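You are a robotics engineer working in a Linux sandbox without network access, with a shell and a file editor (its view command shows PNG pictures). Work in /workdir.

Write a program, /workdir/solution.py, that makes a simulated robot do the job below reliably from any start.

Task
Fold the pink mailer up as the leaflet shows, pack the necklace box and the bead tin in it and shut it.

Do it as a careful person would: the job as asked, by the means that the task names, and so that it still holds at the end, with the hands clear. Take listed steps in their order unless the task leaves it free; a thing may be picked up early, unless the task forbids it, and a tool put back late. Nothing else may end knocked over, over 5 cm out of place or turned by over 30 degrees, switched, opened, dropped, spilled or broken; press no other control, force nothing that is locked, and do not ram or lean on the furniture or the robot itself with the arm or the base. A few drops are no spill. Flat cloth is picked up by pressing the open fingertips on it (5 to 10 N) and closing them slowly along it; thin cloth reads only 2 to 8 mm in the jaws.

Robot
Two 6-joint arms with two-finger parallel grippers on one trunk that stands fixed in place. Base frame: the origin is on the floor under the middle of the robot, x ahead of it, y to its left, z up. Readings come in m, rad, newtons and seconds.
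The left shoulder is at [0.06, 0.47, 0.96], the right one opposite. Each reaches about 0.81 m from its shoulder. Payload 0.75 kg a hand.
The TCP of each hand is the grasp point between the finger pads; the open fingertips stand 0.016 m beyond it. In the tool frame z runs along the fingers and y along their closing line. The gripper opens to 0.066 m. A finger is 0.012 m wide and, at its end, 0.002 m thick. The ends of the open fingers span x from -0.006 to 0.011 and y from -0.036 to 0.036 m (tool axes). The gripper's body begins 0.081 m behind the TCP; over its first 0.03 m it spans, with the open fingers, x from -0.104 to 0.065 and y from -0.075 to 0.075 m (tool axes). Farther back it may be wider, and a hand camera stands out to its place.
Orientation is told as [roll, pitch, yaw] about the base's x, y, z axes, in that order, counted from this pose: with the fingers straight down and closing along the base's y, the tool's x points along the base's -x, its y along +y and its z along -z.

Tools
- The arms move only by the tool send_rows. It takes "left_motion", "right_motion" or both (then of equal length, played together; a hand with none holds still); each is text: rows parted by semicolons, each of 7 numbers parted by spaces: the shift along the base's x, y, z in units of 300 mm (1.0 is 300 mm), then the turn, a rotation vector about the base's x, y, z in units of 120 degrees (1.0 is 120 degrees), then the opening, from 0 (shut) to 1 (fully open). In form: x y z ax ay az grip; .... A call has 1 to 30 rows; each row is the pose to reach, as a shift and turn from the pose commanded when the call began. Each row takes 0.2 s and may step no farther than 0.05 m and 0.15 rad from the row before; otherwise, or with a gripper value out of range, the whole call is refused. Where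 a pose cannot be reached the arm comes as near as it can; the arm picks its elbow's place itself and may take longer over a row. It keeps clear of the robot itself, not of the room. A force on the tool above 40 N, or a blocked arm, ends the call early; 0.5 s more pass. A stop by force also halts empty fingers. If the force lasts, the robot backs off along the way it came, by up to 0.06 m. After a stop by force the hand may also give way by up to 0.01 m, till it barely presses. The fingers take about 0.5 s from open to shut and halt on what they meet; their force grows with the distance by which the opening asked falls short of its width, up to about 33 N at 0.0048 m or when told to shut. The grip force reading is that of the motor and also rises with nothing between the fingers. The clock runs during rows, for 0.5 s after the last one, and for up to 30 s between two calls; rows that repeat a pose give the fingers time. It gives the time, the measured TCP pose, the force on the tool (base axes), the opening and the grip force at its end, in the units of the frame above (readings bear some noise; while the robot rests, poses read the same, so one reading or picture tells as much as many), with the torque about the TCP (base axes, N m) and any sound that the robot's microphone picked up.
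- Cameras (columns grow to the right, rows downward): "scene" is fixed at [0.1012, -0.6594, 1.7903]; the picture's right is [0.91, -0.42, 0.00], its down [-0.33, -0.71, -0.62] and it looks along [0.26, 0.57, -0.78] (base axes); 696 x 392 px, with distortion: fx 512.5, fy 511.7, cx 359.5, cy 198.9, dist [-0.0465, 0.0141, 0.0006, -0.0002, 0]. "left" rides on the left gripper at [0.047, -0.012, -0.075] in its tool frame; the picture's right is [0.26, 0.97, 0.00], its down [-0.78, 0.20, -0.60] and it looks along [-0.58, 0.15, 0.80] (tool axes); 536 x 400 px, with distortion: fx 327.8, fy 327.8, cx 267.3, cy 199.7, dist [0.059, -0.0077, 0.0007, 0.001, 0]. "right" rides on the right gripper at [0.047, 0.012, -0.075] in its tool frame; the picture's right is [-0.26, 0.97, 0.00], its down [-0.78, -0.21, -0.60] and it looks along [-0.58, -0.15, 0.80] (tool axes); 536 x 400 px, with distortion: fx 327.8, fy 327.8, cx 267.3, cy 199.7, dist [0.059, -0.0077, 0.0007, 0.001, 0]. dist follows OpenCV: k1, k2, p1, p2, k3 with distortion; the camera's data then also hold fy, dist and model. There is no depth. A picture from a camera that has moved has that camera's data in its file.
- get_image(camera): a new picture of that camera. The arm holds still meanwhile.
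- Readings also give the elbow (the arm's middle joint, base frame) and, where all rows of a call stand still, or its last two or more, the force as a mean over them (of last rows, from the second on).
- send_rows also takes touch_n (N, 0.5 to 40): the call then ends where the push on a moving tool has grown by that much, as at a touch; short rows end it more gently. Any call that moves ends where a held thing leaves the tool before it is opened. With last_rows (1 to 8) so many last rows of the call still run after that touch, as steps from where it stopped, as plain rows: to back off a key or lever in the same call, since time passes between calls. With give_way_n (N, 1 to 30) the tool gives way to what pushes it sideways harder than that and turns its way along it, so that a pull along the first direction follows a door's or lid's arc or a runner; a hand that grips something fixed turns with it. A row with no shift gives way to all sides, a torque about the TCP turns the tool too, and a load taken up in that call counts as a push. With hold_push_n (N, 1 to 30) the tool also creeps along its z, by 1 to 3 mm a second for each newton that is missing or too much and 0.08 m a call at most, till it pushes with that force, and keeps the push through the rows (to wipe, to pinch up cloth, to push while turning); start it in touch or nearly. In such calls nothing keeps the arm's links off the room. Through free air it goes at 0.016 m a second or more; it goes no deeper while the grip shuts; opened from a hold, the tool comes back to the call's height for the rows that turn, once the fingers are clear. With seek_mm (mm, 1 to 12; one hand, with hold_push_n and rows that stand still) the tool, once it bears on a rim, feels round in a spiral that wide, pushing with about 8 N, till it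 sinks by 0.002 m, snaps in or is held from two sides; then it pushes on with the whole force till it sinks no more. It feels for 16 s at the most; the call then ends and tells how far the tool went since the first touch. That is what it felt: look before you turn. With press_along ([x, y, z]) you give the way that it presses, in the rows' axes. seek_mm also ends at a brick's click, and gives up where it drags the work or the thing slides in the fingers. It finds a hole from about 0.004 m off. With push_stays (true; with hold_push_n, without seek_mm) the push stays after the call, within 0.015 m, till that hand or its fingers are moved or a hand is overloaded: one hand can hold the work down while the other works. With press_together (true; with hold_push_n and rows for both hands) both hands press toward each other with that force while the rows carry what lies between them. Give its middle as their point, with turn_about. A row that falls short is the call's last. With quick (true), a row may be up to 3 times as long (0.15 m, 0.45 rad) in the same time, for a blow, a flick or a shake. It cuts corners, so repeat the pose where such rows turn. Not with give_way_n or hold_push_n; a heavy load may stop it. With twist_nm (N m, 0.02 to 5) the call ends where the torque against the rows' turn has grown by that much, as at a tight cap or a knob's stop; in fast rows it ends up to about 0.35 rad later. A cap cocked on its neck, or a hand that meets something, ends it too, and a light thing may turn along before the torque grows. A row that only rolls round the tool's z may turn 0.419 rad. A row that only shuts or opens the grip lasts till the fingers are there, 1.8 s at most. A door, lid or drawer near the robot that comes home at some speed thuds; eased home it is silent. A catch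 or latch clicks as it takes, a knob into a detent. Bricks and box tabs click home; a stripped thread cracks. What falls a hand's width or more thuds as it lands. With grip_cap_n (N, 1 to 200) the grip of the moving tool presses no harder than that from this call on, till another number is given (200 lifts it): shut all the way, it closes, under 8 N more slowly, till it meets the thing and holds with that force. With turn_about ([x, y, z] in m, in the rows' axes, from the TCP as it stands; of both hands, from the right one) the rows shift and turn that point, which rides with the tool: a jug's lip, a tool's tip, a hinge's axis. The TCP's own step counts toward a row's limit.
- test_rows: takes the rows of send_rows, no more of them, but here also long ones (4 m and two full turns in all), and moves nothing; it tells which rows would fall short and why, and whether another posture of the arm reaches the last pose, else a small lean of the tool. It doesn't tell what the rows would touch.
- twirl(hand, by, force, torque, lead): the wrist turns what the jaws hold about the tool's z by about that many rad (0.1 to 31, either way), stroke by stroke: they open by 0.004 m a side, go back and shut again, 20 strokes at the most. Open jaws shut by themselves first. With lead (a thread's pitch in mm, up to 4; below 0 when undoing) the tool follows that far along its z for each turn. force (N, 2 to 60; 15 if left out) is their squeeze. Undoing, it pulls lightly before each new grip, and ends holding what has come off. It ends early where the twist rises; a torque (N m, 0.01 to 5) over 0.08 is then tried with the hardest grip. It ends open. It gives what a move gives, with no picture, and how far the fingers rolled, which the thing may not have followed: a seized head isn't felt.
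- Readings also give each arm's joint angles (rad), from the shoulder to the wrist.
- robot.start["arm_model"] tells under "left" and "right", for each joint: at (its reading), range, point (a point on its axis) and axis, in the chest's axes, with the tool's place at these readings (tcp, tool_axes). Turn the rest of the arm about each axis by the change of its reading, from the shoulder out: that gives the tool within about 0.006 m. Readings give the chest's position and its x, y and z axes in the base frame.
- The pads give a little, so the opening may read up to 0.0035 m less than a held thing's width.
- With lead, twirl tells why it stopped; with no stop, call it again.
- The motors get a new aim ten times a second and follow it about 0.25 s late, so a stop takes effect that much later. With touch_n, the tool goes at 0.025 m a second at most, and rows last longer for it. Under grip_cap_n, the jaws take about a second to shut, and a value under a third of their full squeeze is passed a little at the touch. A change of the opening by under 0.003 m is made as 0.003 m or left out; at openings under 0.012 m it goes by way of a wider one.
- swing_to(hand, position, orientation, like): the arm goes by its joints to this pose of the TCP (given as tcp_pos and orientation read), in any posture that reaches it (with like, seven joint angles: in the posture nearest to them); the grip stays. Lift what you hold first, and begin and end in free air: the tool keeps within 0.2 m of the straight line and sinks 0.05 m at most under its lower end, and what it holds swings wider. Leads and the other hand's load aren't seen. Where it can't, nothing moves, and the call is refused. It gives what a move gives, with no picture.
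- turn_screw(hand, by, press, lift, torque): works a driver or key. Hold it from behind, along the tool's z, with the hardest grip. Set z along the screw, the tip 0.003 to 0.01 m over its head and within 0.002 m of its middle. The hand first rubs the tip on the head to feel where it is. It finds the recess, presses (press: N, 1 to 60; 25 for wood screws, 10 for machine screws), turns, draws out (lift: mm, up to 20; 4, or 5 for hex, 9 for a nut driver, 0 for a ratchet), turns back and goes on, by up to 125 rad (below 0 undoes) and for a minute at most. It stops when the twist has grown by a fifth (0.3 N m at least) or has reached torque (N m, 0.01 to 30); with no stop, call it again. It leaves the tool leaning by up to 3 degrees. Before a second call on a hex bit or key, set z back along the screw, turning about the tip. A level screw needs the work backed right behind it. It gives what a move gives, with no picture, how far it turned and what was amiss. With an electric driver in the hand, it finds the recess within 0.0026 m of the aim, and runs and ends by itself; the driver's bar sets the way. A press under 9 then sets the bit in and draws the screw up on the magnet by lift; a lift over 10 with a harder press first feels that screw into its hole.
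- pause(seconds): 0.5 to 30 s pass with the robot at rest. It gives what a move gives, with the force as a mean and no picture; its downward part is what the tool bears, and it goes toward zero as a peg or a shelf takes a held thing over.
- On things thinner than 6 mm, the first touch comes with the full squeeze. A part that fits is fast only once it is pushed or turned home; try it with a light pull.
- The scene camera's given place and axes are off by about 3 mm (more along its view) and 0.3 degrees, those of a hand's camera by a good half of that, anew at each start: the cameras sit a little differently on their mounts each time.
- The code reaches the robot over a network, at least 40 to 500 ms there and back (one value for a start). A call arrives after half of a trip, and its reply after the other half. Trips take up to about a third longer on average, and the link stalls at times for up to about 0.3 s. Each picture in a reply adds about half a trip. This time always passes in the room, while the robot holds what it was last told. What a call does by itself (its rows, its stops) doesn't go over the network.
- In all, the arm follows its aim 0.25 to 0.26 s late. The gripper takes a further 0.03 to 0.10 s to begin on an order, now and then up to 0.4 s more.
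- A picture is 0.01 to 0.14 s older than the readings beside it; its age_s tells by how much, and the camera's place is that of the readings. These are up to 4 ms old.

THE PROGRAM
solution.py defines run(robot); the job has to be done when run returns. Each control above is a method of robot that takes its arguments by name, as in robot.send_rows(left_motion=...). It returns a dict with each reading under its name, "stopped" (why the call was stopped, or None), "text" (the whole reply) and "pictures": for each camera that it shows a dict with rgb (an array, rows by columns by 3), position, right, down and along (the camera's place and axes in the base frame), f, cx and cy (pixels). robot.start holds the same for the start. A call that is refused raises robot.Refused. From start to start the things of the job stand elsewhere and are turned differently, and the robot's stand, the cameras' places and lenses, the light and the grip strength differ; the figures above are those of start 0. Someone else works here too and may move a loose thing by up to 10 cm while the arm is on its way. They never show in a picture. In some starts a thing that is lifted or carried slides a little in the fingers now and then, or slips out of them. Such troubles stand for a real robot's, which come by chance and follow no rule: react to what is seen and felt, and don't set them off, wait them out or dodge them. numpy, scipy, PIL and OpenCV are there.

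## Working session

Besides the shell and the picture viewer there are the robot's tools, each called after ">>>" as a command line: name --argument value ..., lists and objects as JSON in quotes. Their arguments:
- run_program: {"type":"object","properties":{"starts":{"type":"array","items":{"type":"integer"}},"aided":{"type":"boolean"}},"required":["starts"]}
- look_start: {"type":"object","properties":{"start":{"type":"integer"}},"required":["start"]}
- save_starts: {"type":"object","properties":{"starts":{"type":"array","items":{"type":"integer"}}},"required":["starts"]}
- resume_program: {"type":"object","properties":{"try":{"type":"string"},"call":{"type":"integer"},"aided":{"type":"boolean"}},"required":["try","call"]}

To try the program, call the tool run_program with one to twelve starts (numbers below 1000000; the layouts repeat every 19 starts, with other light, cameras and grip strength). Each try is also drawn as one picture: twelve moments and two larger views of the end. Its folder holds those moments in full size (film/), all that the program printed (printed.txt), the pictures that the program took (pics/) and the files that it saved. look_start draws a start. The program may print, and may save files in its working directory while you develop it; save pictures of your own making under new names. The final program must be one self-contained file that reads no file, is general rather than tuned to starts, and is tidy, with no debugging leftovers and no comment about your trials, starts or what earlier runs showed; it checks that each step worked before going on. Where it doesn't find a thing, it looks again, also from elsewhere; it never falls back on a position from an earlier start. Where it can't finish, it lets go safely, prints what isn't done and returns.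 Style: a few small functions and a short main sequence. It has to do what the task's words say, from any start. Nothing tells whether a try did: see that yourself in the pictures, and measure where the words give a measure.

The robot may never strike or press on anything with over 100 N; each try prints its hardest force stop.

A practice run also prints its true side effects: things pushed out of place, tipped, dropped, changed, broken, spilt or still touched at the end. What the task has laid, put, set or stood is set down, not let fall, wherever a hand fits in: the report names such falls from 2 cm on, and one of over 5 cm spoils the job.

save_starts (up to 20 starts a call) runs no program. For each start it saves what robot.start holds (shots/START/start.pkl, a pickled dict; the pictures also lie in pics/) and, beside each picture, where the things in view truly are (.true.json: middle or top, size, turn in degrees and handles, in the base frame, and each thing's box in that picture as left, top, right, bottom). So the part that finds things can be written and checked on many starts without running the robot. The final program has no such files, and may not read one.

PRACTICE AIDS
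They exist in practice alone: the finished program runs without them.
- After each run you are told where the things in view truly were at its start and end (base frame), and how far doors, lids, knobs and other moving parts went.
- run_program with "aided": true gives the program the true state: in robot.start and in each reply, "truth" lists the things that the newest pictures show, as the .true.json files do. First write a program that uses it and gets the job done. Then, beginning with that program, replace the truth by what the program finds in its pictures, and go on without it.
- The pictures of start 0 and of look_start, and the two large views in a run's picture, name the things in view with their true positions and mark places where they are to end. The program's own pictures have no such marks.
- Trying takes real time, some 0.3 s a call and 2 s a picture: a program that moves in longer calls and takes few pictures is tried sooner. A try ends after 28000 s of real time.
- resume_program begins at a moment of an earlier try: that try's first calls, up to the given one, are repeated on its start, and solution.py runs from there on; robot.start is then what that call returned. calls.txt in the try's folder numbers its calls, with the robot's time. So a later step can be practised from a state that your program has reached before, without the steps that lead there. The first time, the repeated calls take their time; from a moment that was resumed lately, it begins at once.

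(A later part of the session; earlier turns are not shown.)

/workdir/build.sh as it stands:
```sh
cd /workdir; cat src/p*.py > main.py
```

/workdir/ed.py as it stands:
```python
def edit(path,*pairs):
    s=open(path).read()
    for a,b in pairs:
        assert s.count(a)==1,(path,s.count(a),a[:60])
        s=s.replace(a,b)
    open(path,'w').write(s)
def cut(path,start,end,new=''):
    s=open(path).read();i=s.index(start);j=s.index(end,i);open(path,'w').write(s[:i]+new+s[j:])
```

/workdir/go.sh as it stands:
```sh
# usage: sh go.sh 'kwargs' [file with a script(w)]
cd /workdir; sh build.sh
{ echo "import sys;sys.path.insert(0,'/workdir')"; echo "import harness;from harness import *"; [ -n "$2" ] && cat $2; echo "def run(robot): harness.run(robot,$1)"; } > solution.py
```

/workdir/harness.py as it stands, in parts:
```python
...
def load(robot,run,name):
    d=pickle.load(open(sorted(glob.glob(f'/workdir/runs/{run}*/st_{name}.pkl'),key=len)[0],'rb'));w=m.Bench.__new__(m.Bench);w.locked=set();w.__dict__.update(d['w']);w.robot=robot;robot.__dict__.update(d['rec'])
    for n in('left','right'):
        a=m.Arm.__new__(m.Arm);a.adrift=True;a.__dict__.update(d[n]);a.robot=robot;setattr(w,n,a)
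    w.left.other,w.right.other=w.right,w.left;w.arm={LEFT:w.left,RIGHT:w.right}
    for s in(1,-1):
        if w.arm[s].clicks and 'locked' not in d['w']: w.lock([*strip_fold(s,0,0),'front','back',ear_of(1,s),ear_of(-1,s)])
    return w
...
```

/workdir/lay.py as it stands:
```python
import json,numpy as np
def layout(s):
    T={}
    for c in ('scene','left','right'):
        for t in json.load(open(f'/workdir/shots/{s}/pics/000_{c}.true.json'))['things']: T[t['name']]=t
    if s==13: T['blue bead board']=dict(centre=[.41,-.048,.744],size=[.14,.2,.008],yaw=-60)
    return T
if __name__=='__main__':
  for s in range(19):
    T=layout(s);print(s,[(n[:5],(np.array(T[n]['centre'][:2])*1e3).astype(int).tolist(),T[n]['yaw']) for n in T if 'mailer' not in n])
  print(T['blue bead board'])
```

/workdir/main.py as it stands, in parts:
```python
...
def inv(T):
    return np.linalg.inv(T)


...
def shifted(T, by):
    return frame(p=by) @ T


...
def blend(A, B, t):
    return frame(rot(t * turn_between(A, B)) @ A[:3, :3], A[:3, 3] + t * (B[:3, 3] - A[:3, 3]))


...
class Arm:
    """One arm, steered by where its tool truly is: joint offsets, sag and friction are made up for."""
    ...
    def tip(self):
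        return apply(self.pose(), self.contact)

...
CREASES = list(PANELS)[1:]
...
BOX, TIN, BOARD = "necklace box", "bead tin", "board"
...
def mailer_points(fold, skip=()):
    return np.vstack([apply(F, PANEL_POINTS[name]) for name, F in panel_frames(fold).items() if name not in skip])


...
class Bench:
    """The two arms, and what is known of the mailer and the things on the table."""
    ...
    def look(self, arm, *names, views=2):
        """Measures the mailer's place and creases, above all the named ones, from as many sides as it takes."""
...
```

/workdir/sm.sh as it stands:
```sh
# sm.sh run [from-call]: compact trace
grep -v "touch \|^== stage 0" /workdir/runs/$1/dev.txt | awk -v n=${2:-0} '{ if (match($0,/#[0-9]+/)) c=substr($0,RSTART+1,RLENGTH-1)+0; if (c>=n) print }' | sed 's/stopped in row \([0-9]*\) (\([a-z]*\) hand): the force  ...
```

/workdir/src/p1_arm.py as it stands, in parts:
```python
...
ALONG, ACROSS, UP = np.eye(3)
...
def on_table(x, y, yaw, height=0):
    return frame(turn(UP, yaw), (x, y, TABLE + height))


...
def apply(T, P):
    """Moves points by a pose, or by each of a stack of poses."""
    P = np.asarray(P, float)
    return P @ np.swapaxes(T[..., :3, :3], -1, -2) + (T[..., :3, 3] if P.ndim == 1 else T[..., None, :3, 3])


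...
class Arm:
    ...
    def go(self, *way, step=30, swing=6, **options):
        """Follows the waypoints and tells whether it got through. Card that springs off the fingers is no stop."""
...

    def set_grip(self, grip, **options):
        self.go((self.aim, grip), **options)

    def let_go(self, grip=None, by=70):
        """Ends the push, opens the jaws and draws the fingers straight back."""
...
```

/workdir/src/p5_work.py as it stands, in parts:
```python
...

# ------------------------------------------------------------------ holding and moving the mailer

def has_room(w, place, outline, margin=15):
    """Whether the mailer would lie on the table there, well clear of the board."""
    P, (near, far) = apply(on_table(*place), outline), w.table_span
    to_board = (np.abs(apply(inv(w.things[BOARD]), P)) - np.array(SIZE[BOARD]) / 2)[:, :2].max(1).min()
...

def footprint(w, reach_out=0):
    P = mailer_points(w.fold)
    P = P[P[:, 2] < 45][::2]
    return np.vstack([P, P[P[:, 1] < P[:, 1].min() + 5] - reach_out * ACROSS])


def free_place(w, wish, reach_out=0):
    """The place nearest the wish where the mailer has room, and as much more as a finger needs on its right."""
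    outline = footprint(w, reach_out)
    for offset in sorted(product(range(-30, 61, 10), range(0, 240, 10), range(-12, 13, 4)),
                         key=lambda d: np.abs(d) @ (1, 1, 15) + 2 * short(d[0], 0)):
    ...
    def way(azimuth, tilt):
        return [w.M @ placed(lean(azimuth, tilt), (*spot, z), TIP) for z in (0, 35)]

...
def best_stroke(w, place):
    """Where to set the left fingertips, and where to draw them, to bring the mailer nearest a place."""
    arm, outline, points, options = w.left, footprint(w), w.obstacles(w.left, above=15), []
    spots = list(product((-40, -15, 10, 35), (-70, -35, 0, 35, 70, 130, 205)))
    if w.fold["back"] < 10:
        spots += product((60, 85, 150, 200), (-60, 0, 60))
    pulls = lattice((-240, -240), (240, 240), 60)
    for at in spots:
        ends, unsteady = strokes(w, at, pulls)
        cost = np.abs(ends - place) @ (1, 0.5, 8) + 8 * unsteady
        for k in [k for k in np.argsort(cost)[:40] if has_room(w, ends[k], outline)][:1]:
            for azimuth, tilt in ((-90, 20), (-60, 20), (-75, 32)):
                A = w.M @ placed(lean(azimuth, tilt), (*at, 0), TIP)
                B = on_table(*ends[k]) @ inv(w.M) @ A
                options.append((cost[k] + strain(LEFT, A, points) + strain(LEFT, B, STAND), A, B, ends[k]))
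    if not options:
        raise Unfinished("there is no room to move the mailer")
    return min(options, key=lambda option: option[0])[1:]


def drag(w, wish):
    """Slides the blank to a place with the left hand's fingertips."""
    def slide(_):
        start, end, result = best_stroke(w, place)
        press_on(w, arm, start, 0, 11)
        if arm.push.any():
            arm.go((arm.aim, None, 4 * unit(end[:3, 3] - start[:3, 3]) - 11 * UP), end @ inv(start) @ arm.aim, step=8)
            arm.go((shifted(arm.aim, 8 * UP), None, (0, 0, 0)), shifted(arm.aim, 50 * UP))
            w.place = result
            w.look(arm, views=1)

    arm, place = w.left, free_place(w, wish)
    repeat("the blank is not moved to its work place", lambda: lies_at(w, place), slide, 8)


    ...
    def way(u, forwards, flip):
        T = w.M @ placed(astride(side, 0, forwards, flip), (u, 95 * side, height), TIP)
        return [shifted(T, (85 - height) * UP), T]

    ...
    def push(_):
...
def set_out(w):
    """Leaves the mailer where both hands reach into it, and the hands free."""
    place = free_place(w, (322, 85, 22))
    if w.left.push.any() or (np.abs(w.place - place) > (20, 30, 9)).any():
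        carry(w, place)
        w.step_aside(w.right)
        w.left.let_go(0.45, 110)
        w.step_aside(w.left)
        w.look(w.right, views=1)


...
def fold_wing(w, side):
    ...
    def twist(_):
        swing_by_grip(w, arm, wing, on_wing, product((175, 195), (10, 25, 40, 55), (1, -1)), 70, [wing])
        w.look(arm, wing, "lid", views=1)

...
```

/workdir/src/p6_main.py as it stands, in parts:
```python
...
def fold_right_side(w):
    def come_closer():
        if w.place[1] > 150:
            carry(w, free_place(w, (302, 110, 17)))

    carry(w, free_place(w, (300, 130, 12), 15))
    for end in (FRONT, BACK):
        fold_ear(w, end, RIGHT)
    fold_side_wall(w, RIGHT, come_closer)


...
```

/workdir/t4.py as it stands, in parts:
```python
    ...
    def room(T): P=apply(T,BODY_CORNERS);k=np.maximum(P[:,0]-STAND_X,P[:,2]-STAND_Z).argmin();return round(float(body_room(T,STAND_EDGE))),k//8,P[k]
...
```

```bash
cd /workdir; cat calls.py; python3 calls.py 078_start40 936 952
```

```text
"""calls.py run a b: tool tip (true estimate) after each call"""
import sys,glob,pickle
from main import *
np.set_printoptions(precision=1,suppress=True,linewidth=220)
d=sorted(glob.glob(f"runs/{sys.argv[1]}*"),key=len)[0];a,b=map(int,sys.argv[2:4]);f=open(d+'/calls.pkl','rb')
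S=sorted((int(p.split('_')[-1][:-4]),p) for p in glob.glob(d+'/st_[0-9]*.pkl'));st=pickle.load(open(([p for n,p in S if n<=a] or [S[0][1]])[-1],'rb'));M=on_table(*st['rec']['place'])
while 1:
    try:n,name,kw,r=pickle.load(f)
    except EOFError:break
    if a<=n<=b:
        h='left' if 'left_motion' in kw else 'right' if 'right_motion' in kw else None
        if not h: print(n,name,kw);continue
        s=1 if h=='left' else -1;R=frame(Rotation.from_euler('xyz',r[h+'_orientation']).as_matrix()@DOWN_TOOL,np.array(r[h+'_tcp_pos'])*1e3);T=forward(s,joints_for(s,R)+st[h]['offset']);g=r[h+'_finger_gap']*1e3
        print(n,h[0],kw[h+'_motion'].count(';')+1,apply(inv(M)@T,fingertip(1,g)),apply(inv(M)@T,fingertip(-1,g)),round(g,1),r[h+'_wrist_force'],(r['stopped'] or '')[:30],'z',(M[:3,:3].T@T[:3,2]*10).round())
936 l 6 [104.8   2.6 180.7] [ 60.1   2.1 229. ] 65.8 [-1.7, 2.7, 2.4]  z [-7. -0. -7.]
937 l 1 [102.    2.1 174.8] [ 57.8   1.8 223.6] 65.8 [11.6, -7.5, -0.4]  z [-7. -0. -7.]
938 l 1 [102.9   2.  179.1] [ 58.7   1.6 227.8] 65.8 [0.9, -1.1, -6.1]  z [-7. -0. -7.]
939 l 1 [103.6  -1.  183.4] [ 58.9  -0.1 231.7] 65.8 [19.4, -13.1, 0.6]  z [-7. -0. -7.]
940 get_image {'camera': 'left'}
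941 l 2 [ 65.5  -0.3 147.5] [ 19.8  -0.8 194.9] 65.8 [14.8, -12.0, -2.2]  z [-7. -0. -7.]
942 l 1 [ 65.1   0.1 147.3] [ 19.5  -0.7 194.7] 65.8 [11.4, -9.1, -3.4]  z [-7. -0. -7.]
943 l 1 [ 66.    0.6 149.5] [ 20.6  -0.1 197.1] 65.8 [-13.0, 9.7, -0.9]  z [-7. -0. -7.]
944 l 1 [ 66.5   1.1 146.7] [ 21.1   0.  194.3] 65.8 [-13.3, 8.7, 0.3]  z [-7. -0. -7.]
945 l 29 [-28.9  -1.7  88.6] [-46.8  -2.2  70.9] 25.2 [0.1, 0.1, 0.5] stopped in row 29 (left hand): z [ 7.  0. -7.]
946 l 1 [-28.8  -1.6  89.6] [-46.5  -2.2  71.9] 25.0 [-0.3, 6.3, 4.3]  z [ 7.  0. -7.]
947 l 12 [-25.6   0.1  78. ] [-81.5  -0.8  62.2] 58.0 [2.8, -11.3, -2.3]  z [  3.   0. -10.]
948 l 8 [-26.8   1.   62. ] [-85.8  -0.5  45.1] 61.4 [-1.6, 2.9, 14.8]  z [  3.   0. -10.]
949 l 3 [-26.8   0.9  62. ] [-85.8  -0.6  44.9] 61.4 [-1.5, 1.0, 18.1]  z [  3.   0. -10.]
950 pause {'seconds': 12}
951 l 3 [-26.9   0.4  61.9] [-86.1  -0.9  44.9] 61.6 [-1.4, 2.7, 11.2]  z [  3.   0. -10.]
952 l 5 [-48.4   4.6 110.4] [-107.1    4.2   94.6] 60.8 [0.4, -0.1, -5.7]  z [  3.   0. -10.]
```

```bash
cd /workdir; python3 calls.py 078_start35 697 713; sh sm.sh 078_start40 840 200 | head -8;  python3 calls.py 078_start40 866 882
```

```text
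697 get_image {'camera': 'right'}
698 r 12 [-126.1 -442.8   37.4] [ -63.5 -422.5   37.4] 65.8 [2.9, 0.9, 3.3]  z [ 1. -3. -9.]
699 r 1 [-121.1 -444.4   38.6] [ -58.6 -423.8   38.6] 65.8 [-6.8, -2.5, 0.8]  z [ 1. -3. -9.]
700 r 1 [-123.1 -443.8   40. ] [ -60.5 -423.5   40.1] 65.8 [7.2, 3.7, -4.6]  z [ 1. -3. -9.]
701 r 1 [-126.  -442.6   12.5] [ -63.5 -422.2   11.8] 65.8 [-1.1, -1.9, 3.1]  z [ 1. -3. -9.]
702 r 1 [-118.  -441.6   16.7] [ -55.3 -421.    17.8] 66.0 [-1.2, 0.3, -4.7]  z [ 1. -3. -9.]
703 r 1 [-123.  -443.9   14.9] [ -60.5 -423.6   14.8] 65.8 [1.9, 2.7, 3.2]  z [ 1. -3. -9.]
704 r 1 [-121.1 -442.7   13.8] [ -67.  -425.3   13.5] 56.8 [1.2, 2.0, 2.6]  z [ 1. -3. -9.]
705 r 21 [ -1.8 -24.   91.6] [ -1.8 -24.   91.6] 0.0 [-6.6, -14.5, 0.3]  z [ 3.  0. -9.]
706 r 1 [  2.9 -28.2  90. ] [  2.9 -28.2  90. ] 0.0 [-6.9, -13.4, -1.0]  z [ 3. -0. -9.]
707 r 1 [  1.1 -27.3  84.7] [  1.1 -27.3  84.7] 0.0 [8.2, 15.6, -2.3]  z [ 3. -0. -9.]
708 r 1 [  1.  -25.6  90.1] [  1.  -25.6  90.1] 0.0 [-1.1, -1.2, -4.9]  z [ 3. -0. -9.]
709 r 1 [  2.4 -26.9  93.9] [  2.4 -18.9  94. ] 8.0 [6.1, 15.4, -2.8]  z [ 3.  0. -9.]
710 r 8 [ -0.2 -30.2 169.6] [ -0.1 -22.2 169.6] 8.0 [0.4, 1.3, -5.4]  z [ 3. -0. -9.]
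711 r 28 [-126.7  -54.6  101.5] [-69.9 -70.9 130.8] 66.0 [3.9, 5.6, -3.0]  z [ 5. -0. -9.]
712 r 1 [-125.1  -52.1  102.7] [-68.5 -69.  132.2] 66.0 [-1.0, -10.1, 1.8]  z [ 5. -0. -9.]
713 r 1 [-126.   -52.   101.3] [-69.2 -68.4 130.8] 66.0 [1.6, 3.9, 1.6]  z [ 5. -0. -9.]
 see #847 r2 M325,77,22 e[1.6 0.2 0. ] lid:-1(0) Rw:-1(-2) 
fold_wing #847 -1
swing_by_grip #847 right right_wing 70
 see #865 r1 M324,77,22 e[5.1 2.1 0.2] lid:-0(-1) Rw:-1?(37) 
 see #885 r2 M314,81,21 plan[15. -2. 1.] e[0.4 0.4 0. ] lid:2(3) flap:84(85) Rw:40(41) AGAIN
 see #889 r3 M314,82,21 e[1.1 -0.1 0. ] 
 !! 901 ['stopped in row 4 (right hand): the held thing left the tool; the commanded pose is now the measured one']
 see #917 r2 M314,83,21 e[2.3 0.1 0.1] lid:2(2) flap:84(85) Rw:88(87) 
866 r 30 [  64.4 -155.7  116. ] [  77.4 -155.7  116. ] 13.0 [-0.1, -0.9, 3.3]  z [-0.  9. -4.]
867 r 2 [  63.5 -113.8   97.1] [  76.5 -113.7   97.2] 13.0 [-10.8, -7.3, 3.4]  z [-0.  9. -4.]
868 r 1 [  65.8 -116.8   96.6] [  78.8 -116.8   96.7] 13.0 [-6.4, -3.2, 3.2]  z [ 0.  9. -4.]
869 r 1 [  65.3 -116.6   97.2] [  78.3 -116.6   97.2] 13.0 [-5.0, -3.8, 2.5]  z [ 0.  9. -4.]
870 r 1 [  64.3 -116.5   97.4] [  77.3 -116.5   97.4] 13.0 [-6.9, -5.0, 3.0]  z [-0.  9. -4.]
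871 r 4 [  48.7 -108.8   94.8] [  82.3 -109.3   94.9] 33.6 [13.0, 6.5, -6.7]  z [ 0.  9. -4.]
872 r 4 [ 49.6 -93.5  96.8] [ 87.  -94.5  96.8] 37.4 [-6.6, -11.9, 3.9]  z [ 0.  9. -4.]
873 r 4 [ 62.6 -73.1  98.1] [ 77.8 -73.5  98.1] 15.2 [-7.2, -14.8, 4.1]  z [ 0.  9. -4.]
874 pause {'seconds': 10}
875 r 13 [  32.7 -135.7  122.9] [  69.7 -134.4  122.7] 37.0 [11.0, 7.3, -5.9]  z [-0.  9. -4.]
876 r 18 [ -21.3 -128.1  211.7] [  33.2 -101.2  237.5] 66.0 [8.2, 10.1, -0.1]  z [ 3.  3. -9.]
877 r 1 [ -13.2 -137.3  210. ] [  42.1 -111.8  235.5] 66.0 [-7.1, -8.9, -2.6]  z [ 3.  3. -9.]
878 r 1 [ -10.4 -141.6  210.8] [  45.  -116.7  236.7] 66.0 [8.8, 11.0, 1.3]  z [ 3.  3. -9.]
879 r 1 [ -10.2 -144.3  211.7] [  45.3 -119.8  237.7] 66.0 [7.5, 10.5, -0.3]  z [ 3.  3. -9.]
880 get_image {'camera': 'right'}
881 r 19 [-176.3  -67.2  234.2] [-136.8  -41.4  280.4] 66.0 [1.0, 0.8, 4.1]  z [ 8. -3. -5.]
882 r 1 [-169.1  -73.   232.7] [-129.6  -47.8  279.2] 66.0 [-0.1, 1.5, 2.3]  z [ 8. -3. -5.]
```

```bash
cd /workdir; python3 calls.py 078_start40 848 865; sed -n '/^class Fit/,/def refine/p' src/p3_sight.py
```

```text
848 r 25 [  44.9 -156.   164.1] [  84.6 -153.9  164.2] 39.8 [0.6, 0.1, 3.7]  z [-0.  6. -8.]
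849 r 1 [  46.7 -158.4  161.8] [  86.5 -156.7  161.7] 39.8 [-5.5, -5.0, 2.8]  z [-0.  6. -8.]
850 r 1 [  46.5 -158.8  160.7] [  86.2 -157.4  160.5] 39.8 [7.0, 4.1, -3.9]  z [-0.  6. -8.]
851 r 1 [  46.5 -156.   164.9] [  86.3 -154.4  165. ] 39.8 [2.7, 0.9, -5.3]  z [-0.  6. -8.]
852 r 3 [  45.2 -119.5  119.3] [  84.9 -117.6  119.3] 39.8 [-11.8, -9.4, 0.9]  z [-0.  6. -8.]
853 r 1 [  47.4 -121.2  116.8] [  87.2 -119.7  117. ] 39.8 [11.8, 10.7, -2.4]  z [-0.  6. -8.]
854 r 1 [  44.8 -122.9  112.7] [  84.6 -121.4  112.7] 39.8 [12.7, 11.3, -3.1]  z [-0.  6. -8.]
855 r 1 [  44.5 -123.5  112.1] [  84.3 -122.1  112.1] 39.8 [4.6, 3.4, -4.1]  z [-0.  6. -8.]
856 r 1 [  63.7 -123.1  112.2] [  65.5 -123.   112.2] 1.8 [-1.0, -2.1, -0.5]  z [-0.  6. -8.]
857 r 20 [ 33.6 -97.9 117. ] [ 34.2 -99.6 116.9] 1.8 [-4.3, -8.8, -0.7]  z [ 5.  2. -9.]
858 pause {'seconds': 10}
859 r 8 [  43.2 -113.   115.7] [  44.5 -114.1  115.6] 1.8 [-8.4, -7.2, -0.6]  z [ 3.  4. -9.]
860 r 1 [  33.4 -102.2  117.8] [  57.9 -123.8  115.2] 32.8 [-3.4, -1.7, 0.0]  z [ 3.  4. -8.]
861 r 5 [  14.6 -130.3  174.4] [  39.2 -151.9  171.9] 32.8 [8.4, 8.9, -2.7]  z [ 3.  4. -9.]
862 r 13 [-124.4  -98.4  263.8] [-107.1 -156.1  237.4] 65.8 [7.6, 6.9, 0.9]  z [ 2.  5. -9.]
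863 r 1 [-126.4  -97.7  258.1] [-109.5 -155.5  231.6] 65.8 [-5.1, -6.4, -2.2]  z [ 2.  5. -9.]
864 r 1 [-124.1  -97.1  261.4] [-107.1 -154.9  235. ] 65.8 [-3.9, -5.4, -2.7]  z [ 2.  5. -9.]
865 get_image {'camera': 'right'}
class Fit:
    """The unknowns of some views: the mailer's state, the trim of both arms, and each picture's wobble."""

    def __init__(self, views, state, spread, trim, trim_cov):
        self.views, self.prior = views, np.r_[state, trim, np.zeros(6 * len(views))]
        self.x = self.prior.copy()
        self.known = np.diag(np.r_[spread, TRIM_SPREAD, TRIM_SPREAD, np.tile(WOBBLE_SPREAD, len(views))] ** -2.0)
        self.known[STATE:STATE + 18, STATE:STATE + 18] = inv(trim_cov)
        self.cov = inv(self.known)

    def own(self, k):
        """Which unknowns place the camera of view k."""
        return np.r_[STATE + 9 * (self.views[k].arm.side < 0) + np.arange(9), STATE + 18 + 6 * k + np.arange(6)]

    def eye(self, k, x):
        return self.views[k].eye(*np.split(x[self.own(k)], [9]))

    def cover(self, places, which):
        corners = carried(panel_poses(np.r_[0, 0, 0, self.x[3:STATE]]), CORNER_PANEL, CORNERS) - TABLE * UP
        P = apply(np.array([on_table(*place) for place in places]), corners)
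        return sum(self.views[k].cover(apply(self.eye(k, self.x), P)) for k in which)

    def best_place(self, which, step, wide=1):
        """Where the mailer best covers the pink of these views, by ever finer search."""
        place = self.x[:3]
        while step > 1.5:
            places = place + lattice([-wide] * 3, [wide] * 3, 2 * wide + 1) * (step, step, step / 3)
            place, step, wide = places[self.cover(places, which).argmax()], step * 0.7, 1
        return place

    def align_views(self):
        """Puts each camera's yet unknown error into its wobble, so that all views agree on the mailer's place."""
        self.x[:3] = self.best_place(range(len(self.views)), 25, 5)
        for k in range(len(self.views)):
            eye = self.eye(k, self.x)
            D = eye @ on_table(*self.x[:3]) @ inv(on_table(*self.best_place([k], 25, 2))) @ inv(eye)
            self.x[self.own(k)[9:]] = np.r_[D[:3, 3], turn_between(np.eye(4), D)]

    def evidence(self, x, play):
        """How well the pictures bear out each edge point in sight, and how much pink the model covers."""
        poses, found, covered = panel_poses(x), [[]], 0
        for k, view in enumerate(self.views):
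            T = self.eye(k, x) @ poses
            _, _, pixel, normal = edges_in_sight(T, x[:STATE], view.lens, view.sight)
            covered += view.cover(carried(T, CORNER_PANEL, CORNERS)[None])[0]
            if len(pixel):
                apart = np.unique((pixel // 7) @ (1, 100), return_index=True)[1]
                found.append(np.tanh(view.contrast(pixel[apart], normal[apart], np.arange(-play, play + 1.0)).max(1) / 0.2))
        return np.concatenate(found), covered

    def merit(self, x):
        found, covered = self.evidence(x, 3)
        return (found - 0.45).sum() + 0.08 * covered

    def scan(self, which, values):
        """Tries these values for some of the unknowns, and takes one that fits clearly better."""
        options = np.tile(self.x, (len(values) + 1, 1))
        options[1:, which] = values
        far = np.abs(options - self.x).max(1)
        self.x = options[np.argmax([self.merit(x) for x in options] - 3 * np.tanh(far / 15))]

    def settle(self, names):
        """Fits the place, and swings the named creases through their range."""
        self.refine((12, 7, 4))
        for axis in turn(UP, self.x[2])[:2, :2].T:
            self.scan([0, 1], self.x[:2] + np.outer(range(-24, 25, 3), axis))
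        for k, name in enumerate(CREASES, 3):
            if name in names and name.endswith("outer"):
                self.scan([k, k + 1, k + 2], lattice((0, 0), (90, 90), 10)[:, [0, 1, 1]])
            if name in names:
                self.scan(k, range(-44 if name.endswith(("ear", "wing")) else 0, 113, 4))
        self.refine((7, 5, 4, 3, 3))

    def search(self, names, bar):
        """Tells whether it finds a good fit, however far the mailer and the named creases are from where they should be."""
        for far in (False, True):
            self.x = self.prior.copy()
            if far:
                self.x[:3] = self.best_place(range(len(self.views)), 25, 5)
            for _ in range(3):
                before = self.x
                self.settle(names)
                if np.abs(self.x - before).max() < 8:
                    break
            if self.trusted(bar):
                return True
        return False

    def trusted(self, bar=0.6):
        found, covered = self.evidence(self.x, 1)
        return len(found) > 70 and found.mean() > bar and covered > 0.6 * sum(view.odds.clip(0).sum() for view in self.views)

    def refine(self, spans):
```

```bash
cd /workdir; cat > moved.py <<'E'
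"""moved.py glob: when the board and the things truly moved"""
from harness import *
import sys
for d in sorted(glob.glob('runs/'+sys.argv[1])):
    last={};out=[]
    f=open(d+'/calls.pkl','rb')
    while 1:
        try:n,name,kw,r=pickle.load(f)
        except Exception:break
        if name!='get_image': continue
        for t in r.get('truth',[]):
            k=t['name']
            if k in(BOX,TIN,'blue bead board','teal t-shirt'):
                p=np.r_[np.array(t['centre'][:2])*1e3,t['yaw']]
                if k in last and np.abs((p-last[k][1]+180)%360-180).max()>2.5 and (np.linalg.norm((p-last[k][1])[:2])<120 and last[k][1][1]<0): out.append(f"{k.split()[-1]} #{last[k][0]}-{n} {(p-last[k][1]).round()}")
                last[k]=(n,p)
    if out: print(d[5:],'; '.join(out))
E
python3 moved.py '07[4568]*'; sh sm.sh 078_start39 500 110 | head -30
```

```text
 see #512 r1 M300,246,12 plan[-1. 5. 0.] e[-0.8 5.3 0.3] front:88(90) Rfe:3(1) 
 see #527 r2 M299,246,12 plan[0. 5. 0.] e[1.7 7.1 -0.1] front:89(90) Rfe:84(84) 
fold_ear #527 1 -1
sweep_ear #527 1 -1
 see #544 r1 M298,246,11 plan[3. 7. 1.] e[2.6 6.5 -0.2] back:88(90) Rbe:11(10) 
 see #566 r2 M299,246,11 plan[2. 7. -0.] e[-0.4 6.5 1. ] back:88(90) Rbe:64(64) Rw:-1(-0) 
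 see #584 r2 M299,247,12 plan[-0. 6. 0.] e[0.3 6.4 0.3] back:88(90) Rbe:94(95) Rw:-1(-0) 
raise_side #584 -1
pry #584 right right_inner (0, -229)
 see #621 r1 M299,249,12 plan[0. 4. 0.] e[-3.3 6.4 -0. ] Ro:-0?(8) Rt:0?(4) Ri:0?(5) 
 see #637 r1 M298,247,12 plan[-2. 8. -0.] e[-2.3 8.4 -0. ] Ro:-0?(38) Rt:7(10) Ri:7(10) AGAIN
 see #642 r2 M298,247,12 plan[-2. 8. -0.] e[-1.1 5.4 0.1] Ro:-0?(30) Rt:7(6) Ri:7(8) 
carry #642 [302. 160. 17.]
pinch_wall #646 1 18
 see #660 r2 M303,156,16 plan[-2. 6. 1.] e[0. 4.6 0.6] 
roll_in #660 -1
 !! 666 ['stopped in row 19 (right hand): the held thing left the tool; the commanded pose is now the measured
 !! 674 ['heard: click, click']
 see #686 r2 M301,158,17 e[1.4 5.1 -0. ] Ro:90(90) Rt:80(77) Ri:99(87) 
press_top #686 -1 20
== stage 5 packing #699 real2026
carry #699 [322. 95. 22.]
pinch_wall #701 1 18
 see #715 r2 M321,88,21 plan[-1. 10. 1.] e[1.9 7.5 0.5] 
 see #728 r1 M321,88,21 plan[2. 7. 0.] e[2.5 5.8 0.5] 
 spot #731 necklace box True [510. -117. 748.] [1.7 6.4 0. ] 2
pack_once #731 necklace box
 spot #736 necklace box True [510. -117. 748.] [1.7 5.4 0. ] 2
 see #761 r1 M321,88,21 plan[3. 6. 0.] e[2.4 5.8 0.5] 
 spot #765 necklace box True [342. 67. 743.] [-1.1 4.9 -0.2] 1Traceback (most recent call last):
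  File "/workdir/moved.py", line 14, in <module>
    p=np.r_[np.array(t['centre'][:2])*1e3,t['yaw']]
                                          ~^^^^^^^
KeyError: 'yaw'
```

```bash
cd /workdir; sed -i "s/t\['yaw'\]/t.get('yaw',0)/" moved.py; python3 moved.py '07[4568]*'; python3 calls.py 078_start39 585 620
```

```text
074_start9 box #618-642 [-2.  6. -1.]
075_start1 box #94-103 [  0. -13.   9.]; tin #94-103 [ -1. -27.   9.]; board #76-109 [  0. -19.   9.]
075_start15 box #95-107 [ -2. -11.   7.]; tin #95-107 [  2. -23.   7.]; board #90-107 [  0. -15.   7.]
076_start20 box #89-99 [ -2. -15.  11.]; tin #89-99 [ -3. -34.  11.]; board #66-99 [ -2. -22.  11.]; box #101-111 [-1. -3.  3.]; tin #101-111 [ 0. -7.  2.]; board #101-115 [-1. -4.  3.]
076_start32 tin #853-894 [2. 9. 4.]
076_start34 box #62-72 [ -2. -10.   7.]; tin #62-72 [  2. -22.   7.]; board #57-72 [ -1. -14.   7.]
078_start35 box #697-714 [6. 3. 0.]
078_start39 box #98-106 [  0. -14.  10.]; tin #98-106 [  0. -29.   9.]; board #81-109 [  0. -20.  10.]
078_start47 box #608-629 [-2.  0.  3.]
078_start53 box #68-79 [-1. -9.  6.]; tin #68-79 [  2. -20.   6.]; board #63-79 [  0. -14.   6.]
585 r 30 [   5.3 -232.9   76.1] [   4.6 -168.1   88.1] 65.9 [-6.8, -14.1, 1.0]  z [  0.   2. -10.]
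586 r 1 [   5.4 -226.1   42.3] [   4.5 -161.3   54.5] 65.9 [-5.2, -8.8, 3.1]  z [  0.   2. -10.]
587 r 1 [   1.  -231.1   33.4] [   0.6 -166.1   44.7] 65.9 [2.5, 2.6, 1.5]  z [ -0.   2. -10.]
588 r 1 [   1.8 -231.1   34.1] [   1.9 -166.2   45.5] 65.9 [-5.2, -7.2, 1.2]  z [ -0.   2. -10.]
589 r 1 [   3.6 -231.3   33.9] [   3.1 -166.4   45.3] 65.9 [-6.1, -8.9, 0.7]  z [ -0.   2. -10.]
590 r 6 [   3.  -232.2    7.6] [   2.4 -167.4   19.4] 65.9 [1.3, 3.4, 2.5]  z [  0.   2. -10.]
591 r 4 [   4.3 -230.5   -0. ] [   4.2 -165.6   11.4] 65.9 [-9.9, -17.2, 7.1]  z [ -0.   2. -10.]
592 r 4 [   5.5 -224.2   -0.1] [   6.3 -159.4   11.5] 65.9 [-9.3, -25.9, 7.9]  z [  0.   2. -10.]
593 r 14 [   6.4 -223.6    4. ] [   6.9 -158.6   15.3] 65.9 [-0.8, -12.4, -3.5]  z [  0.   2. -10.]
594 r 6 [   7.9 -222.8    9.7] [   8.2 -157.9   21.3] 65.9 [12.4, 10.3, -5.3]  z [  0.   2. -10.]
595 pause {'seconds': 3}
596 r 7 [   7.4 -223.1    4.4] [   7.6 -158.2   16. ] 65.9 [2.8, -4.7, 4.4]  z [  0.   2. -10.]
597 r 2 [   5.5 -233.9    7.8] [   4.6 -168.9   18.4] 65.9 [10.7, 17.6, -7.1]  z [  0.   2. -10.]
598 r 1 [   1.1 -231.6    7.3] [   1.1 -166.7   18.8] 65.9 [3.5, 5.6, -4.1]  z [ -0.   2. -10.]
599 r 1 [   4.9 -230.2   10.5] [   4.3 -165.3   22. ] 65.9 [-4.2, -9.6, 0.5]  z [  0.   2. -10.]
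600 r 1 [   2.  -228.7    7.9] [   2.1 -163.8   19.8] 65.9 [1.5, 1.9, 2.9]  z [ -0.   2. -10.]
601 r 4 [   2.2 -227.5    0. ] [   2.4 -162.7   11.8] 65.9 [-9.8, -18.6, 8.3]  z [ -0.   2. -10.]
602 r 4 [   4.5 -222.4    0. ] [   5.7 -157.7   12. ] 65.9 [-9.9, -28.5, 8.9]  z [  0.   2. -10.]
603 r 14 [   5.1 -222.2    1.6] [   6.1 -157.4   13.4] 65.9 [4.2, -3.2, -6.8]  z [  0.   2. -10.]
604 r 14 [   4.7 -212.5   42.3] [   4.6 -147.8   54.4] 65.9 [0.9, -6.7, -3.0]  z [  0.   2. -10.]
605 pause {'seconds': 3}
606 r 15 [   5.6 -221.9    3.5] [   5.6 -157.    15.3] 65.9 [2.8, -2.7, 4.2]  z [  0.   2. -10.]
607 r 4 [   4.9 -230.     8.2] [   4.9 -168.    30.6] 65.9 [9.9, 14.8, -6.0]  z [-0.  3. -9.]
608 r 1 [   2.2 -230.5    7. ] [   1.9 -168.7   29.8] 65.9 [10.0, 15.9, -6.2]  z [-0.  3. -9.]
609 r 4 [   2.7 -228.1    0.7] [   2.3 -166.2   23.3] 65.9 [-4.2, -9.5, 8.0]  z [-0.  3. -9.]
610 r 4 [   4.3 -221.5    0.5] [   5.1 -159.7   23.3] 65.9 [-9.5, -24.9, 7.5]  z [ 0.  3. -9.]
611 r 14 [   6.  -221.     5.6] [   6.2 -159.3   28.6] 65.9 [10.8, 6.9, -6.1]  z [ 0.  3. -9.]
612 r 30 [  -2.2 -193.5   71.1] [  -2.5 -131.5   93.3] 65.9 [-8.4, -19.5, 1.4]  z [-0.  3. -9.]
613 pause {'seconds': 3}
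614 r 30 [  -5.2 -208.9   10.7] [  -6.5 -147.5   34.4] 65.9 [1.5, 1.0, 3.8]  z [ 0.  4. -9.]
615 r 1 [  -5.  -209.1    7.9] [  -6.3 -147.6   31.6] 65.9 [1.7, 1.2, 3.3]  z [ 0.  4. -9.]
616 r 2 [   5.3 -236.     9.4] [   5.1 -174.    32. ] 65.9 [8.2, 13.3, -5.7]  z [ 0.  3. -9.]
617 r 25 [-107.9 -133.6  232.5] [-149.   -93.2  200.6] 65.9 [0.1, 12.5, -2.4]  z [ 8.  3. -6.]
618 r 1 [-104.2 -135.5  230.9] [-145.3  -95.7  198.2] 65.9 [-0.2, 8.5, 1.0]  z [ 8.  3. -6.]
619 r 1 [-103.8 -135.7  232.7] [-144.7  -95.5  200.3] 65.9 [0.7, -12.9, -0.9]  z [ 8.  3. -6.]
620 r 1 [-104.5 -135.6  232. ] [-145.3  -95.6  199.2] 65.9 [1.0, 2.7, 3.1]  z [ 8.  3. -6.]
```

```bash
cd /workdir; sh sm.sh 078_start51 0 120 | grep -v '!!' | sed -n '5,62p'; echo; grep -h -A4 '^drag' runs/078*/dev.txt | grep plan | sed 's/.*M\([-0-9,]*\) plan\(\[[^]]*\]\).*/\1 \2/' | tr -s ' ' | tr '\n' ';'; sed -n 1,60p dry.py
```

```text
== stage 1 the back wall #54 real89
drag #54 (320, 130, 0)
 see #67 l1 M320,418,-5 plan[2. 21. 5.] e[-0.1 1.5 0.2] 
 see #80 l1 M328,285,-3 plan[-7. -19. 3.] e[-0.9 1.5 0.5] 
hold_flat #80 (25, -200)
 see #93 l1 M327,283,-3 e[-0.1 0.9 0. ] 
raise_end_wall #93 1
pry #93 left left_back_ear (82, 152)
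 see #123 l1 M329,280,-4 e[0.7 0.9 -0.1] Lbe:13(12) 
 see #152 l2 M326,282,-3 e[-0.9 0.4 -0.2] back:85(85) Lbe:4(5) Rbe:-9(-10) 
== stage 2 the front wall #154 real397
drag #154 (422, 130, -3)
 see #168 l1 M413,325,-3 plan[6. 10. -0.] e[-0.9 1. 0.4] 
hold_flat #168 (-25, -200)
 see #175 l1 M409,324,-2 e[-0.1 0.4 -0. ] 
raise_end_wall #175 -1
pry #175 left left_front_ear (-82, 152)
 see #202 l1 M404,322,-1 plan[5. 2. -1.] e[-0.5 2.2 0.2] Lfe:14(14) 
 see #233 l2 M408,328,-3 plan[-4. -4. 2.] e[-0.2 1. 0.2] front:88(88) Lfe:3(4) Rfe:-13(-13) 
== stage 3 the left side #233 real622
fold_ear #233 -1 1
 see #250 l2 M408,328,-3 e[0.4 1.5 -0.1] front:79(79) Lfe:83(85) 
fold_ear #250 1 1
 see #268 l2 M408,328,-3 e[-0.9 -0.1 -0.1] back:78(78) Lbe:3?(57) Lw:0(-1) 
 see #284 l2 M408,328,-3 e[0.7 0.3 0.1] back:67(68) Lbe:90(92) Lw:0(-3) 
square_wall #284 1
 see #308 l2 M409,328,-3 e[-0.5 0.1 -0. ] back:76(75) Lbe:90(92) 
 see #329 l2 M409,327,-3 e[-0.3 1.2 -0.1] back:83(82) Lbe:90(92) 
square_wall #329 -1
 see #352 l2 M409,327,-3 e[-0.2 0.5 -0.1] front:89(90) Lfe:83(84) 
raise_side #352 1
pry #352 left left_inner (0, 229)
 see #384 l1 M405,327,-2 e[-1.2 0.4 0.5] Lo:9(10) Lt:1(-2) Li:1(4) 
 see #401 l1 M405,327,-2 e[-1.6 0.6 0.2] Lo:35(36) Lt:1(-0) Li:1(3) 
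roll_in #401 1
 see #425 l2 M403,327,-2 e[-0.3 1.4 0.5] Lo:90(90) Lt:80(77) Li:100(90) 
press_top #425 1 20
pinch_wall #436 1 18
== stage 4 the right side #447 real1351
carry #447 [300. 280. 12.]
pinch_wall #451 1 18
 see #465 r2 M297,280,11 e[-0.8 0.4 0.5] 
fold_ear #465 -1 -1
sweep_ear #465 -1 -1
 see #479 r1 M298,280,12 e[-2.2 2.2 -0.2] front:88(90) Rfe:11(12) 
 see #501 r2 M298,280,12 e[-0.4 2.4 -0.5] front:88(90) Rfe:90(90) 
fold_ear #501 1 -1
sweep_ear #501 1 -1
 see #520 r1 M297,280,11 e[0. 2.7 -0.3] back:88(90) Rbe:10(8) 
 see #537 r2 M297,280,11 e[-0.9 2.4 0. ] back:88(90) Rbe:57(55) Rw:1(-3) 
 see #558 r2 M297,280,11 e[0.1 4.2 0.3] back:88(90) Rfe:74(89)* Rbe:90(90) Rw:1(0) 
raise_side #558 -1
pry #558 right right_inner (0, -229)
 see #595 r1 M297,282,12 e[0.1 2.2 -0.7] Ro:-0?(8) Rt:5(0) Ri:1(0) AGAIN
 see #601 r2 M297,282,12 e[0.1 2.2 -0.7] Ro:-0?(8) Rt:5(0) Ri:1(0) AGAIN
 see #605 r3 M297,282,12 e[0.4 2.5 -0.9] Lw:0(-8)* Rw:1(-11)* 
 see #624 r1 M296,279,11 plan[1. 6. 0.] e[1.4 5.5 0.1] Ro:-0?(38) Rt:6(10) Ri:5(10) AGAIN
 see #628 r2 M296,279,11 plan[1. 6. 0.] e[-2.3 3.9 -0.1] Ro:-0?(31) Rt:6(6) Ri:5(6) 

414,96,-5 [6. 9. 1.];418,129,-3 [-5. 2. -0.];334,114,-3 [-6. -2. 0.];421,150,-2 [ 3. 6. -1.];321,113,2 [-4. -0. -2.];424,156,-3 [ 0. 9. -0.];328,414,18 [-29. 47. -17.];328,414,18 [-1. 6. 0.];413,224,-2 [11. 21. -1.];315,260,7 [ 1. 27. -7.];315,159,2 [ 1. -9. 1.];319,130,3 [-1. -5. -3.];415,134,-4 [7. 0. 1.];320,418,-5 [ 2. 21. 5.];328,285,-3 [ -7. -19. 3.];413,325,-3 [ 6. 10. -0.];355,110,8 [-36. -14. -8.];327,150,2 [-6. 5. -1.];414,182,-2 [ 5. 8. -1.];434,170,-3 [-9. -4. -0.];"""Dry run on an ideal robot: finds bugs, unreachable poses and near misses."""
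import sys,os,pickle,inspect,time,traceback
import main as m
from main import *
from lay import layout
np.set_printoptions(precision=1,suppress=True,linewidth=220)
def stack(): return [f.function for f in inspect.stack(0)]
class Fake:
    Refused=KeyError
    def __init__(s,d):
        s.start=d;s.st={k:v for k,v in d.items() if k!='pictures'};s.n=0;s.t=0;s.warn={};s.sent={}
    def put(s,name,T,grip):
        side=1 if name=='left' else -1;q=joints_for(side,T);q=q+sag(q)-getattr(s.w,name).load;T=forward(side,q)
        s.st.update({name+'_tcp_pos':T[:3,3]/1e3,name+'_orientation':Rotation.from_matrix(T[:3,:3]@DOWN_TOOL).as_euler('xyz'),name+'_joint angles':np.insert(q,2,0),name+'_elbow':(shoulder(side)+rot(-side*q[0]*UP)@rot(q[1]*ACROSS)@UPPER_ARM)/1e3})
        if grip is not None:
            S=stack();g=grip*66
            if grip==0: g=50 if 'pack_once' in S else 8.5 if 'pinch_wall' in S or 'carry' in S else 2
            s.st[name+'_finger_gap']=g/1e3
    def reply(s,text=''): s.n+=1;return {**s.st,'stopped':None,'text':text}
    def note(s,what,v):
        S=[f for f in stack() if f in m.__dict__ and f not in('run','repeat') or f in('travel','look')][::-1];k=(what,'/'.join(S[1:4]));s.warn[k]=min(s.warn.get(k,99),round(float(v),2))
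    def swing_to(s,hand,position,orientation,like):
        T=s.sent[hand]=frame(Rotation.from_euler('xyz',orientation).as_matrix()@DOWN_TOOL,np.array(position)*1e3);s.put(hand,T,None);return s.reply()
    def send_rows(s,**k):
        name='left' if 'left_motion' in k else 'right';A=s.sent[name];a=getattr(s.w,name);Ts=[]
        for row in k[name+'_motion'].split(';'):
            x=np.array(row.split(),float);Ts.append(frame(rot(x[3:6]*np.radians(120))@A[:3,:3],A[:3,3]+x[:3]*300));s.t+=.2
        s.t+=.8;s.sent[name]=Ts[-1];Ts=np.array(Ts);q=joints_for(a.side,Ts)
        if slack(q).min()<0: s.note(name[0]+' slack q%d'%np.minimum(q-Q_LOW,Q_HIGH-q).min(0).argmin(),slack(q).min())
        b=body_room(Ts,np.vstack(a.other.parts())).min()
        if b<4: s.note(name[0]+' body',b)
        if 'travel' in stack():
            b=min(clearance(Ts,s.w.obstacles(a),a.gap).min(),99)
            if b<5: s.note(name[0]+' travel',b)
        s.put(name,Ts[-1],x[6]);return s.reply('click' if 'roll_in' in stack() else '')
    def pause(s,seconds): s.t+=seconds;return s.reply()
    def get_image(s,camera):
        a=getattr(s.w,camera);C=a.read@a.mount
        return {**s.reply(),'pictures':{camera:{**s.start['pictures'][camera],'position':C[:3,3]/1e3,'right':C[:3,0],'down':C[:3,1],'along':C[:3,2]}}}
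if os.environ.get('V'):
    ez=m.easiest
    def easiest(arm,make_way,options,points,gap=0,dislike=lambda *o:0):
        o=ez(arm,make_way,options,points,gap,dislike);T=poses_of(make_way(*o))
        print('  ',[f for f in stack() if f in m.__dict__][1],arm.name,o,'cost %.0f+%.0f slack %.2f body %.0f stand %.0f finger %.0f'%(way_cost(arm,make_way(*o),points,gap),dislike(*o),slack(joints_for(arm.side,T)).min(),body_room(T,points).min(),body_room(T,STAND).min(),finger_room(T,points,gap).min()));return o
    m.easiest=easiest
def dry(s):
    d=pickle.load(open(f'/workdir/shots/{s}/start.pkl','rb'));L=layout(s);r=Fake(d);w=r.w=Bench(r)
    P=lambda t,z:on_table(t['centre'][0]*1e3,t['centre'][1]*1e3,t['yaw']+90,z);T={BOX:P(L[BOX],8),TIN:P(L[TIN],8)};T[BOARD]=on_table(*(.61*T[BOX][:2,3]+.39*T[TIN][:2,3]),L[TIN]['yaw']+90)
    def measure(w,views,names=(),*a,**k):
        if 'survey' in stack(): t=L['pink mailer'];w.place=np.array([t['centre'][0]*1e3,t['centre'][1]*1e3,t['yaw']+90])
        if 'raise_end_wall' in stack() and w.fold['front']>80: w.fold.update(front=82,left_front_ear=-20)
        w.fold={k:np.float64(v) for k,v in w.fold.items()};return True
    Bench.touched=lambda *a:0
    Bench.arrive=lambda w,arm,T,grip:(w.travel(arm,T,grip),True)[1]
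    def notice(w,v,name,*a): w.things.setdefault(name,T[name]);return True,T[name][:2,3]
    Bench.measure,Bench.calibrate,Bench.notice=measure,measure,notice;t=time.time();res='ok';places=[]
    try:
        for name,f in STEPS: f(w);places.append(w.place.round().astype(int).tolist())
        clear_hands(w)
    except Unfinished as e: res=f'FAIL {name} {e}'
```

```bash
cd /workdir; python3 - <<'E'
from ed import *
edit('src/p1_arm.py',
('''    def set_grip(self, grip, **options):
        self.go((self.aim, grip), **options)
''','''    def set_grip(self, grip, **options):
        """Moves the jaws and gives them time to get there."""
        self.go(*[(self.aim, grip)] * 6, **options)
'''))
edit('src/p5_work.py',
('''def footprint(w, reach_out=0):
    P = mailer_points(w.fold)
    P = P[P[:, 2] < 45][::2]
    return np.vstack([P, P[P[:, 1] < P[:, 1].min() + 5] - reach_out * ACROSS])


def free_place(w, wish, reach_out=0):
    """The place nearest the wish where the mailer has room, and as much more as a finger needs on its right."""
    outline = footprint(w, reach_out)
''','''def footprint(w, spare=0):
    """The low parts of the mailer, and its right edge once more, shifted by some room to spare."""
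    P = mailer_points(w.fold)
    P = P[P[:, 2] < 45][::2]
    return np.vstack([P, P[P[:, 1] < P[:, 1].min() + 5] + spare])


def free_place(w, wish, spare=0):
    """The place nearest the wish where the mailer has room."""
    outline = footprint(w, spare)
'''),
('''# ------------------------------------------------------------------ holding and moving the mailer
''','''# ------------------------------------------------------------------ holding and moving the mailer

ROOM_TO_STRAY, ROOM_FOR_FINGER = 25 * ALONG, -15 * ACROSS

'''),
('arm, outline, points, options = w.left, footprint(w), w','arm, outline, points, options = w.left, footprint(w, ROOM_TO_STRAY), w'),
('arm, place = w.left, free_place(w, wish)','arm, place = w.left, free_place(w, wish, ROOM_TO_STRAY)'),
('''        w.look(arm, wing, "lid", views=1)''','''        w.look(arm, wing, "lid")'''),
('(322, 85, 22)','(330, 85, 22)'))
edit('src/p6_main.py',('(300, 130, 12), 15)','(300, 130, 12), ROOM_FOR_FINGER)'))
E
sh build.sh; cat > fp.py <<'E'
from harness import *
from lay import layout
for s in range(19):
    L=layout(s);w=m.Bench.__new__(m.Bench);t=L['pink mailer'];w.place=np.array([t['centre'][0]*1e3,t['centre'][1]*1e3,t['yaw']+90]);w.fold=dict.fromkeys(CREASES,0.)
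    P=lambda t,z:on_table(t['centre'][0]*1e3,t['centre'][1]*1e3,t['yaw']+90,z);T={BOX:P(L[BOX],8),TIN:P(L[TIN],8)};w.things={BOARD:on_table(*(.61*T[BOX][:2,3]+.39*T[TIN][:2,3]),L[TIN]['yaw']+90)}
    reach=apply(w.M,mailer_points(w.fold))[:,0];w.table_span=reach.min()+15,reach.max()+10
    a=[free_place(w,(320,130,0),x) for x in(0,ROOM_TO_STRAY)];w.fold['back']=86
    a+=[free_place(w,(422,130,-3),x) for x in(0,ROOM_TO_STRAY)]
    if np.abs(a[0]-a[1]).max()+np.abs(a[2]-a[3]).max()>0 or a[0][1]>130: print(s,*a)
E
python3 fp.py
```

```text
1 [300. 160.   0.] [320. 240.   0.] [422. 230.  -3.] [422. 230.  -3.]
2 [320. 150.   0.] [320. 160.   0.] [422. 130.  -3.] [422. 130.  -3.]
3 [320. 180.   0.] [320. 180.   0.] [422. 170.  -3.] [422. 170.  -3.]
7 [320. 150.   0.] [320. 150.   0.] [422. 140.  -3.] [422. 140.  -3.]
8 [320. 150.   0.] [320. 150.   0.] [422. 140.  -3.] [422. 140.  -3.]
9 [320. 130.   0.] [320. 140.   0.] [422. 140.  -3.] [422. 140.  -3.]
11 [320. 200.   0.] [320. 200.   0.] [422. 170.  -3.] [422. 170.  -3.]
12 [320. 200.   0.] [320. 200.   0.] [422. 180.  -3.] [422. 180.  -3.]
13 [320. 260.   0.] [320. 280.   0.] [422. 320.  -3.] [422. 320.  -3.]
14 [320. 130.   0.] [320. 140.   0.] [422. 160.  -3.] [422. 160.  -3.]
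15 [320. 130.   0.] [320. 150.   0.] [422. 170.  -3.] [422. 170.  -3.]
17 [320. 190.   0.] [320. 200.   0.] [422. 220.  -3.] [422. 220.  -3.]
```

```bash
cd /workdir; sed -i 's/ROOM_FOR_FINGER = 25 \* ALONG/ROOM_FOR_FINGER = 20 * ALONG/' src/p5_work.py; mkdir -p x; cat > x/disturb.py <<'E'
SEED=int(os.getcwd().split('start')[-1]);rng=np.random.default_rng(SEED)
def jump():
    a=rng.uniform(0,2*np.pi);return rng.uniform(40,100)*np.array([np.cos(a),np.sin(a)])
def script(w):
    chosen=['best_stroke','hold_flat','pinch_wall','shut_lid'];left={n:1 for n in chosen if rng.random()<.55}
    def wrap(n):
        f=getattr(m,n)
        def g(w,*a,**k):
            if left.get(n) and not w.left.push.any() and not w.right.push.any() and (n=='shut_lid' or rng.random()<.6):
                left[n]=0;d=np.r_[jump(),rng.uniform(-12,12)];w.place=w.place+d;log('INJECT* mailer',n,d)
            return f(w,*a,**k)
        setattr(m,n,g)
    for n in chosen: wrap(n)
    once=m.pack_once;todo={BOX:[['move','slip'],['slip'],['move']][SEED%3],TIN:[['slip'],['move'],['move','slip']][SEED%3]}
    def pack_once(w,name):
        what=todo[name].pop(0) if todo[name] else None;arm=w.right
        if what=='move': d=jump();w.things[name]=shifted(w.things[name],(*d,0));log('INJECT* move',name,d)
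        if what=='slip':
            def reach(*way,**k):
                if len(way)<7 or arm.grip>0: return m.Arm.reach(arm,*way,**k)
                del arm.reach;i=rng.integers(1,7);arm.go(*way[:i],blend(way[i-1],way[i],rng.random()));log('INJECT* slip',name,apply(inv(w.M),arm.tip()))
                arm.go((arm.aim,1));arm.set_grip(0);return arm.reach(*way[i:])
            arm.reach=reach
        try: return once(w,name)
        finally: arm.__dict__.pop('reach',None)
    m.pack_once=pack_once
E
sh go.sh 'override=False,scene=False,script=script' x/disturb.py; python3 dry.py 1 | tail -3 | cut -c1-400
```

```text
1 ok 598 t1690 cpu113 [323, 235, 0] [421, 228, -5] [421, 228, -5] [302, 140, 17] [330, 95, 22]
    l body fold_ear/travel -7.97; l travel fold_ear/travel -7.97; l body fold_ear 2.24; l travel pinch_wall/travel 1.56; r slack q5 fold_ear/travel -0.06; r slack q5 fold_ear -0.02; r slack q5 fold_ear/look/travel -0.0; l slack q4 shut_lid/travel -0.0; l body shut_lid -3.19;
```

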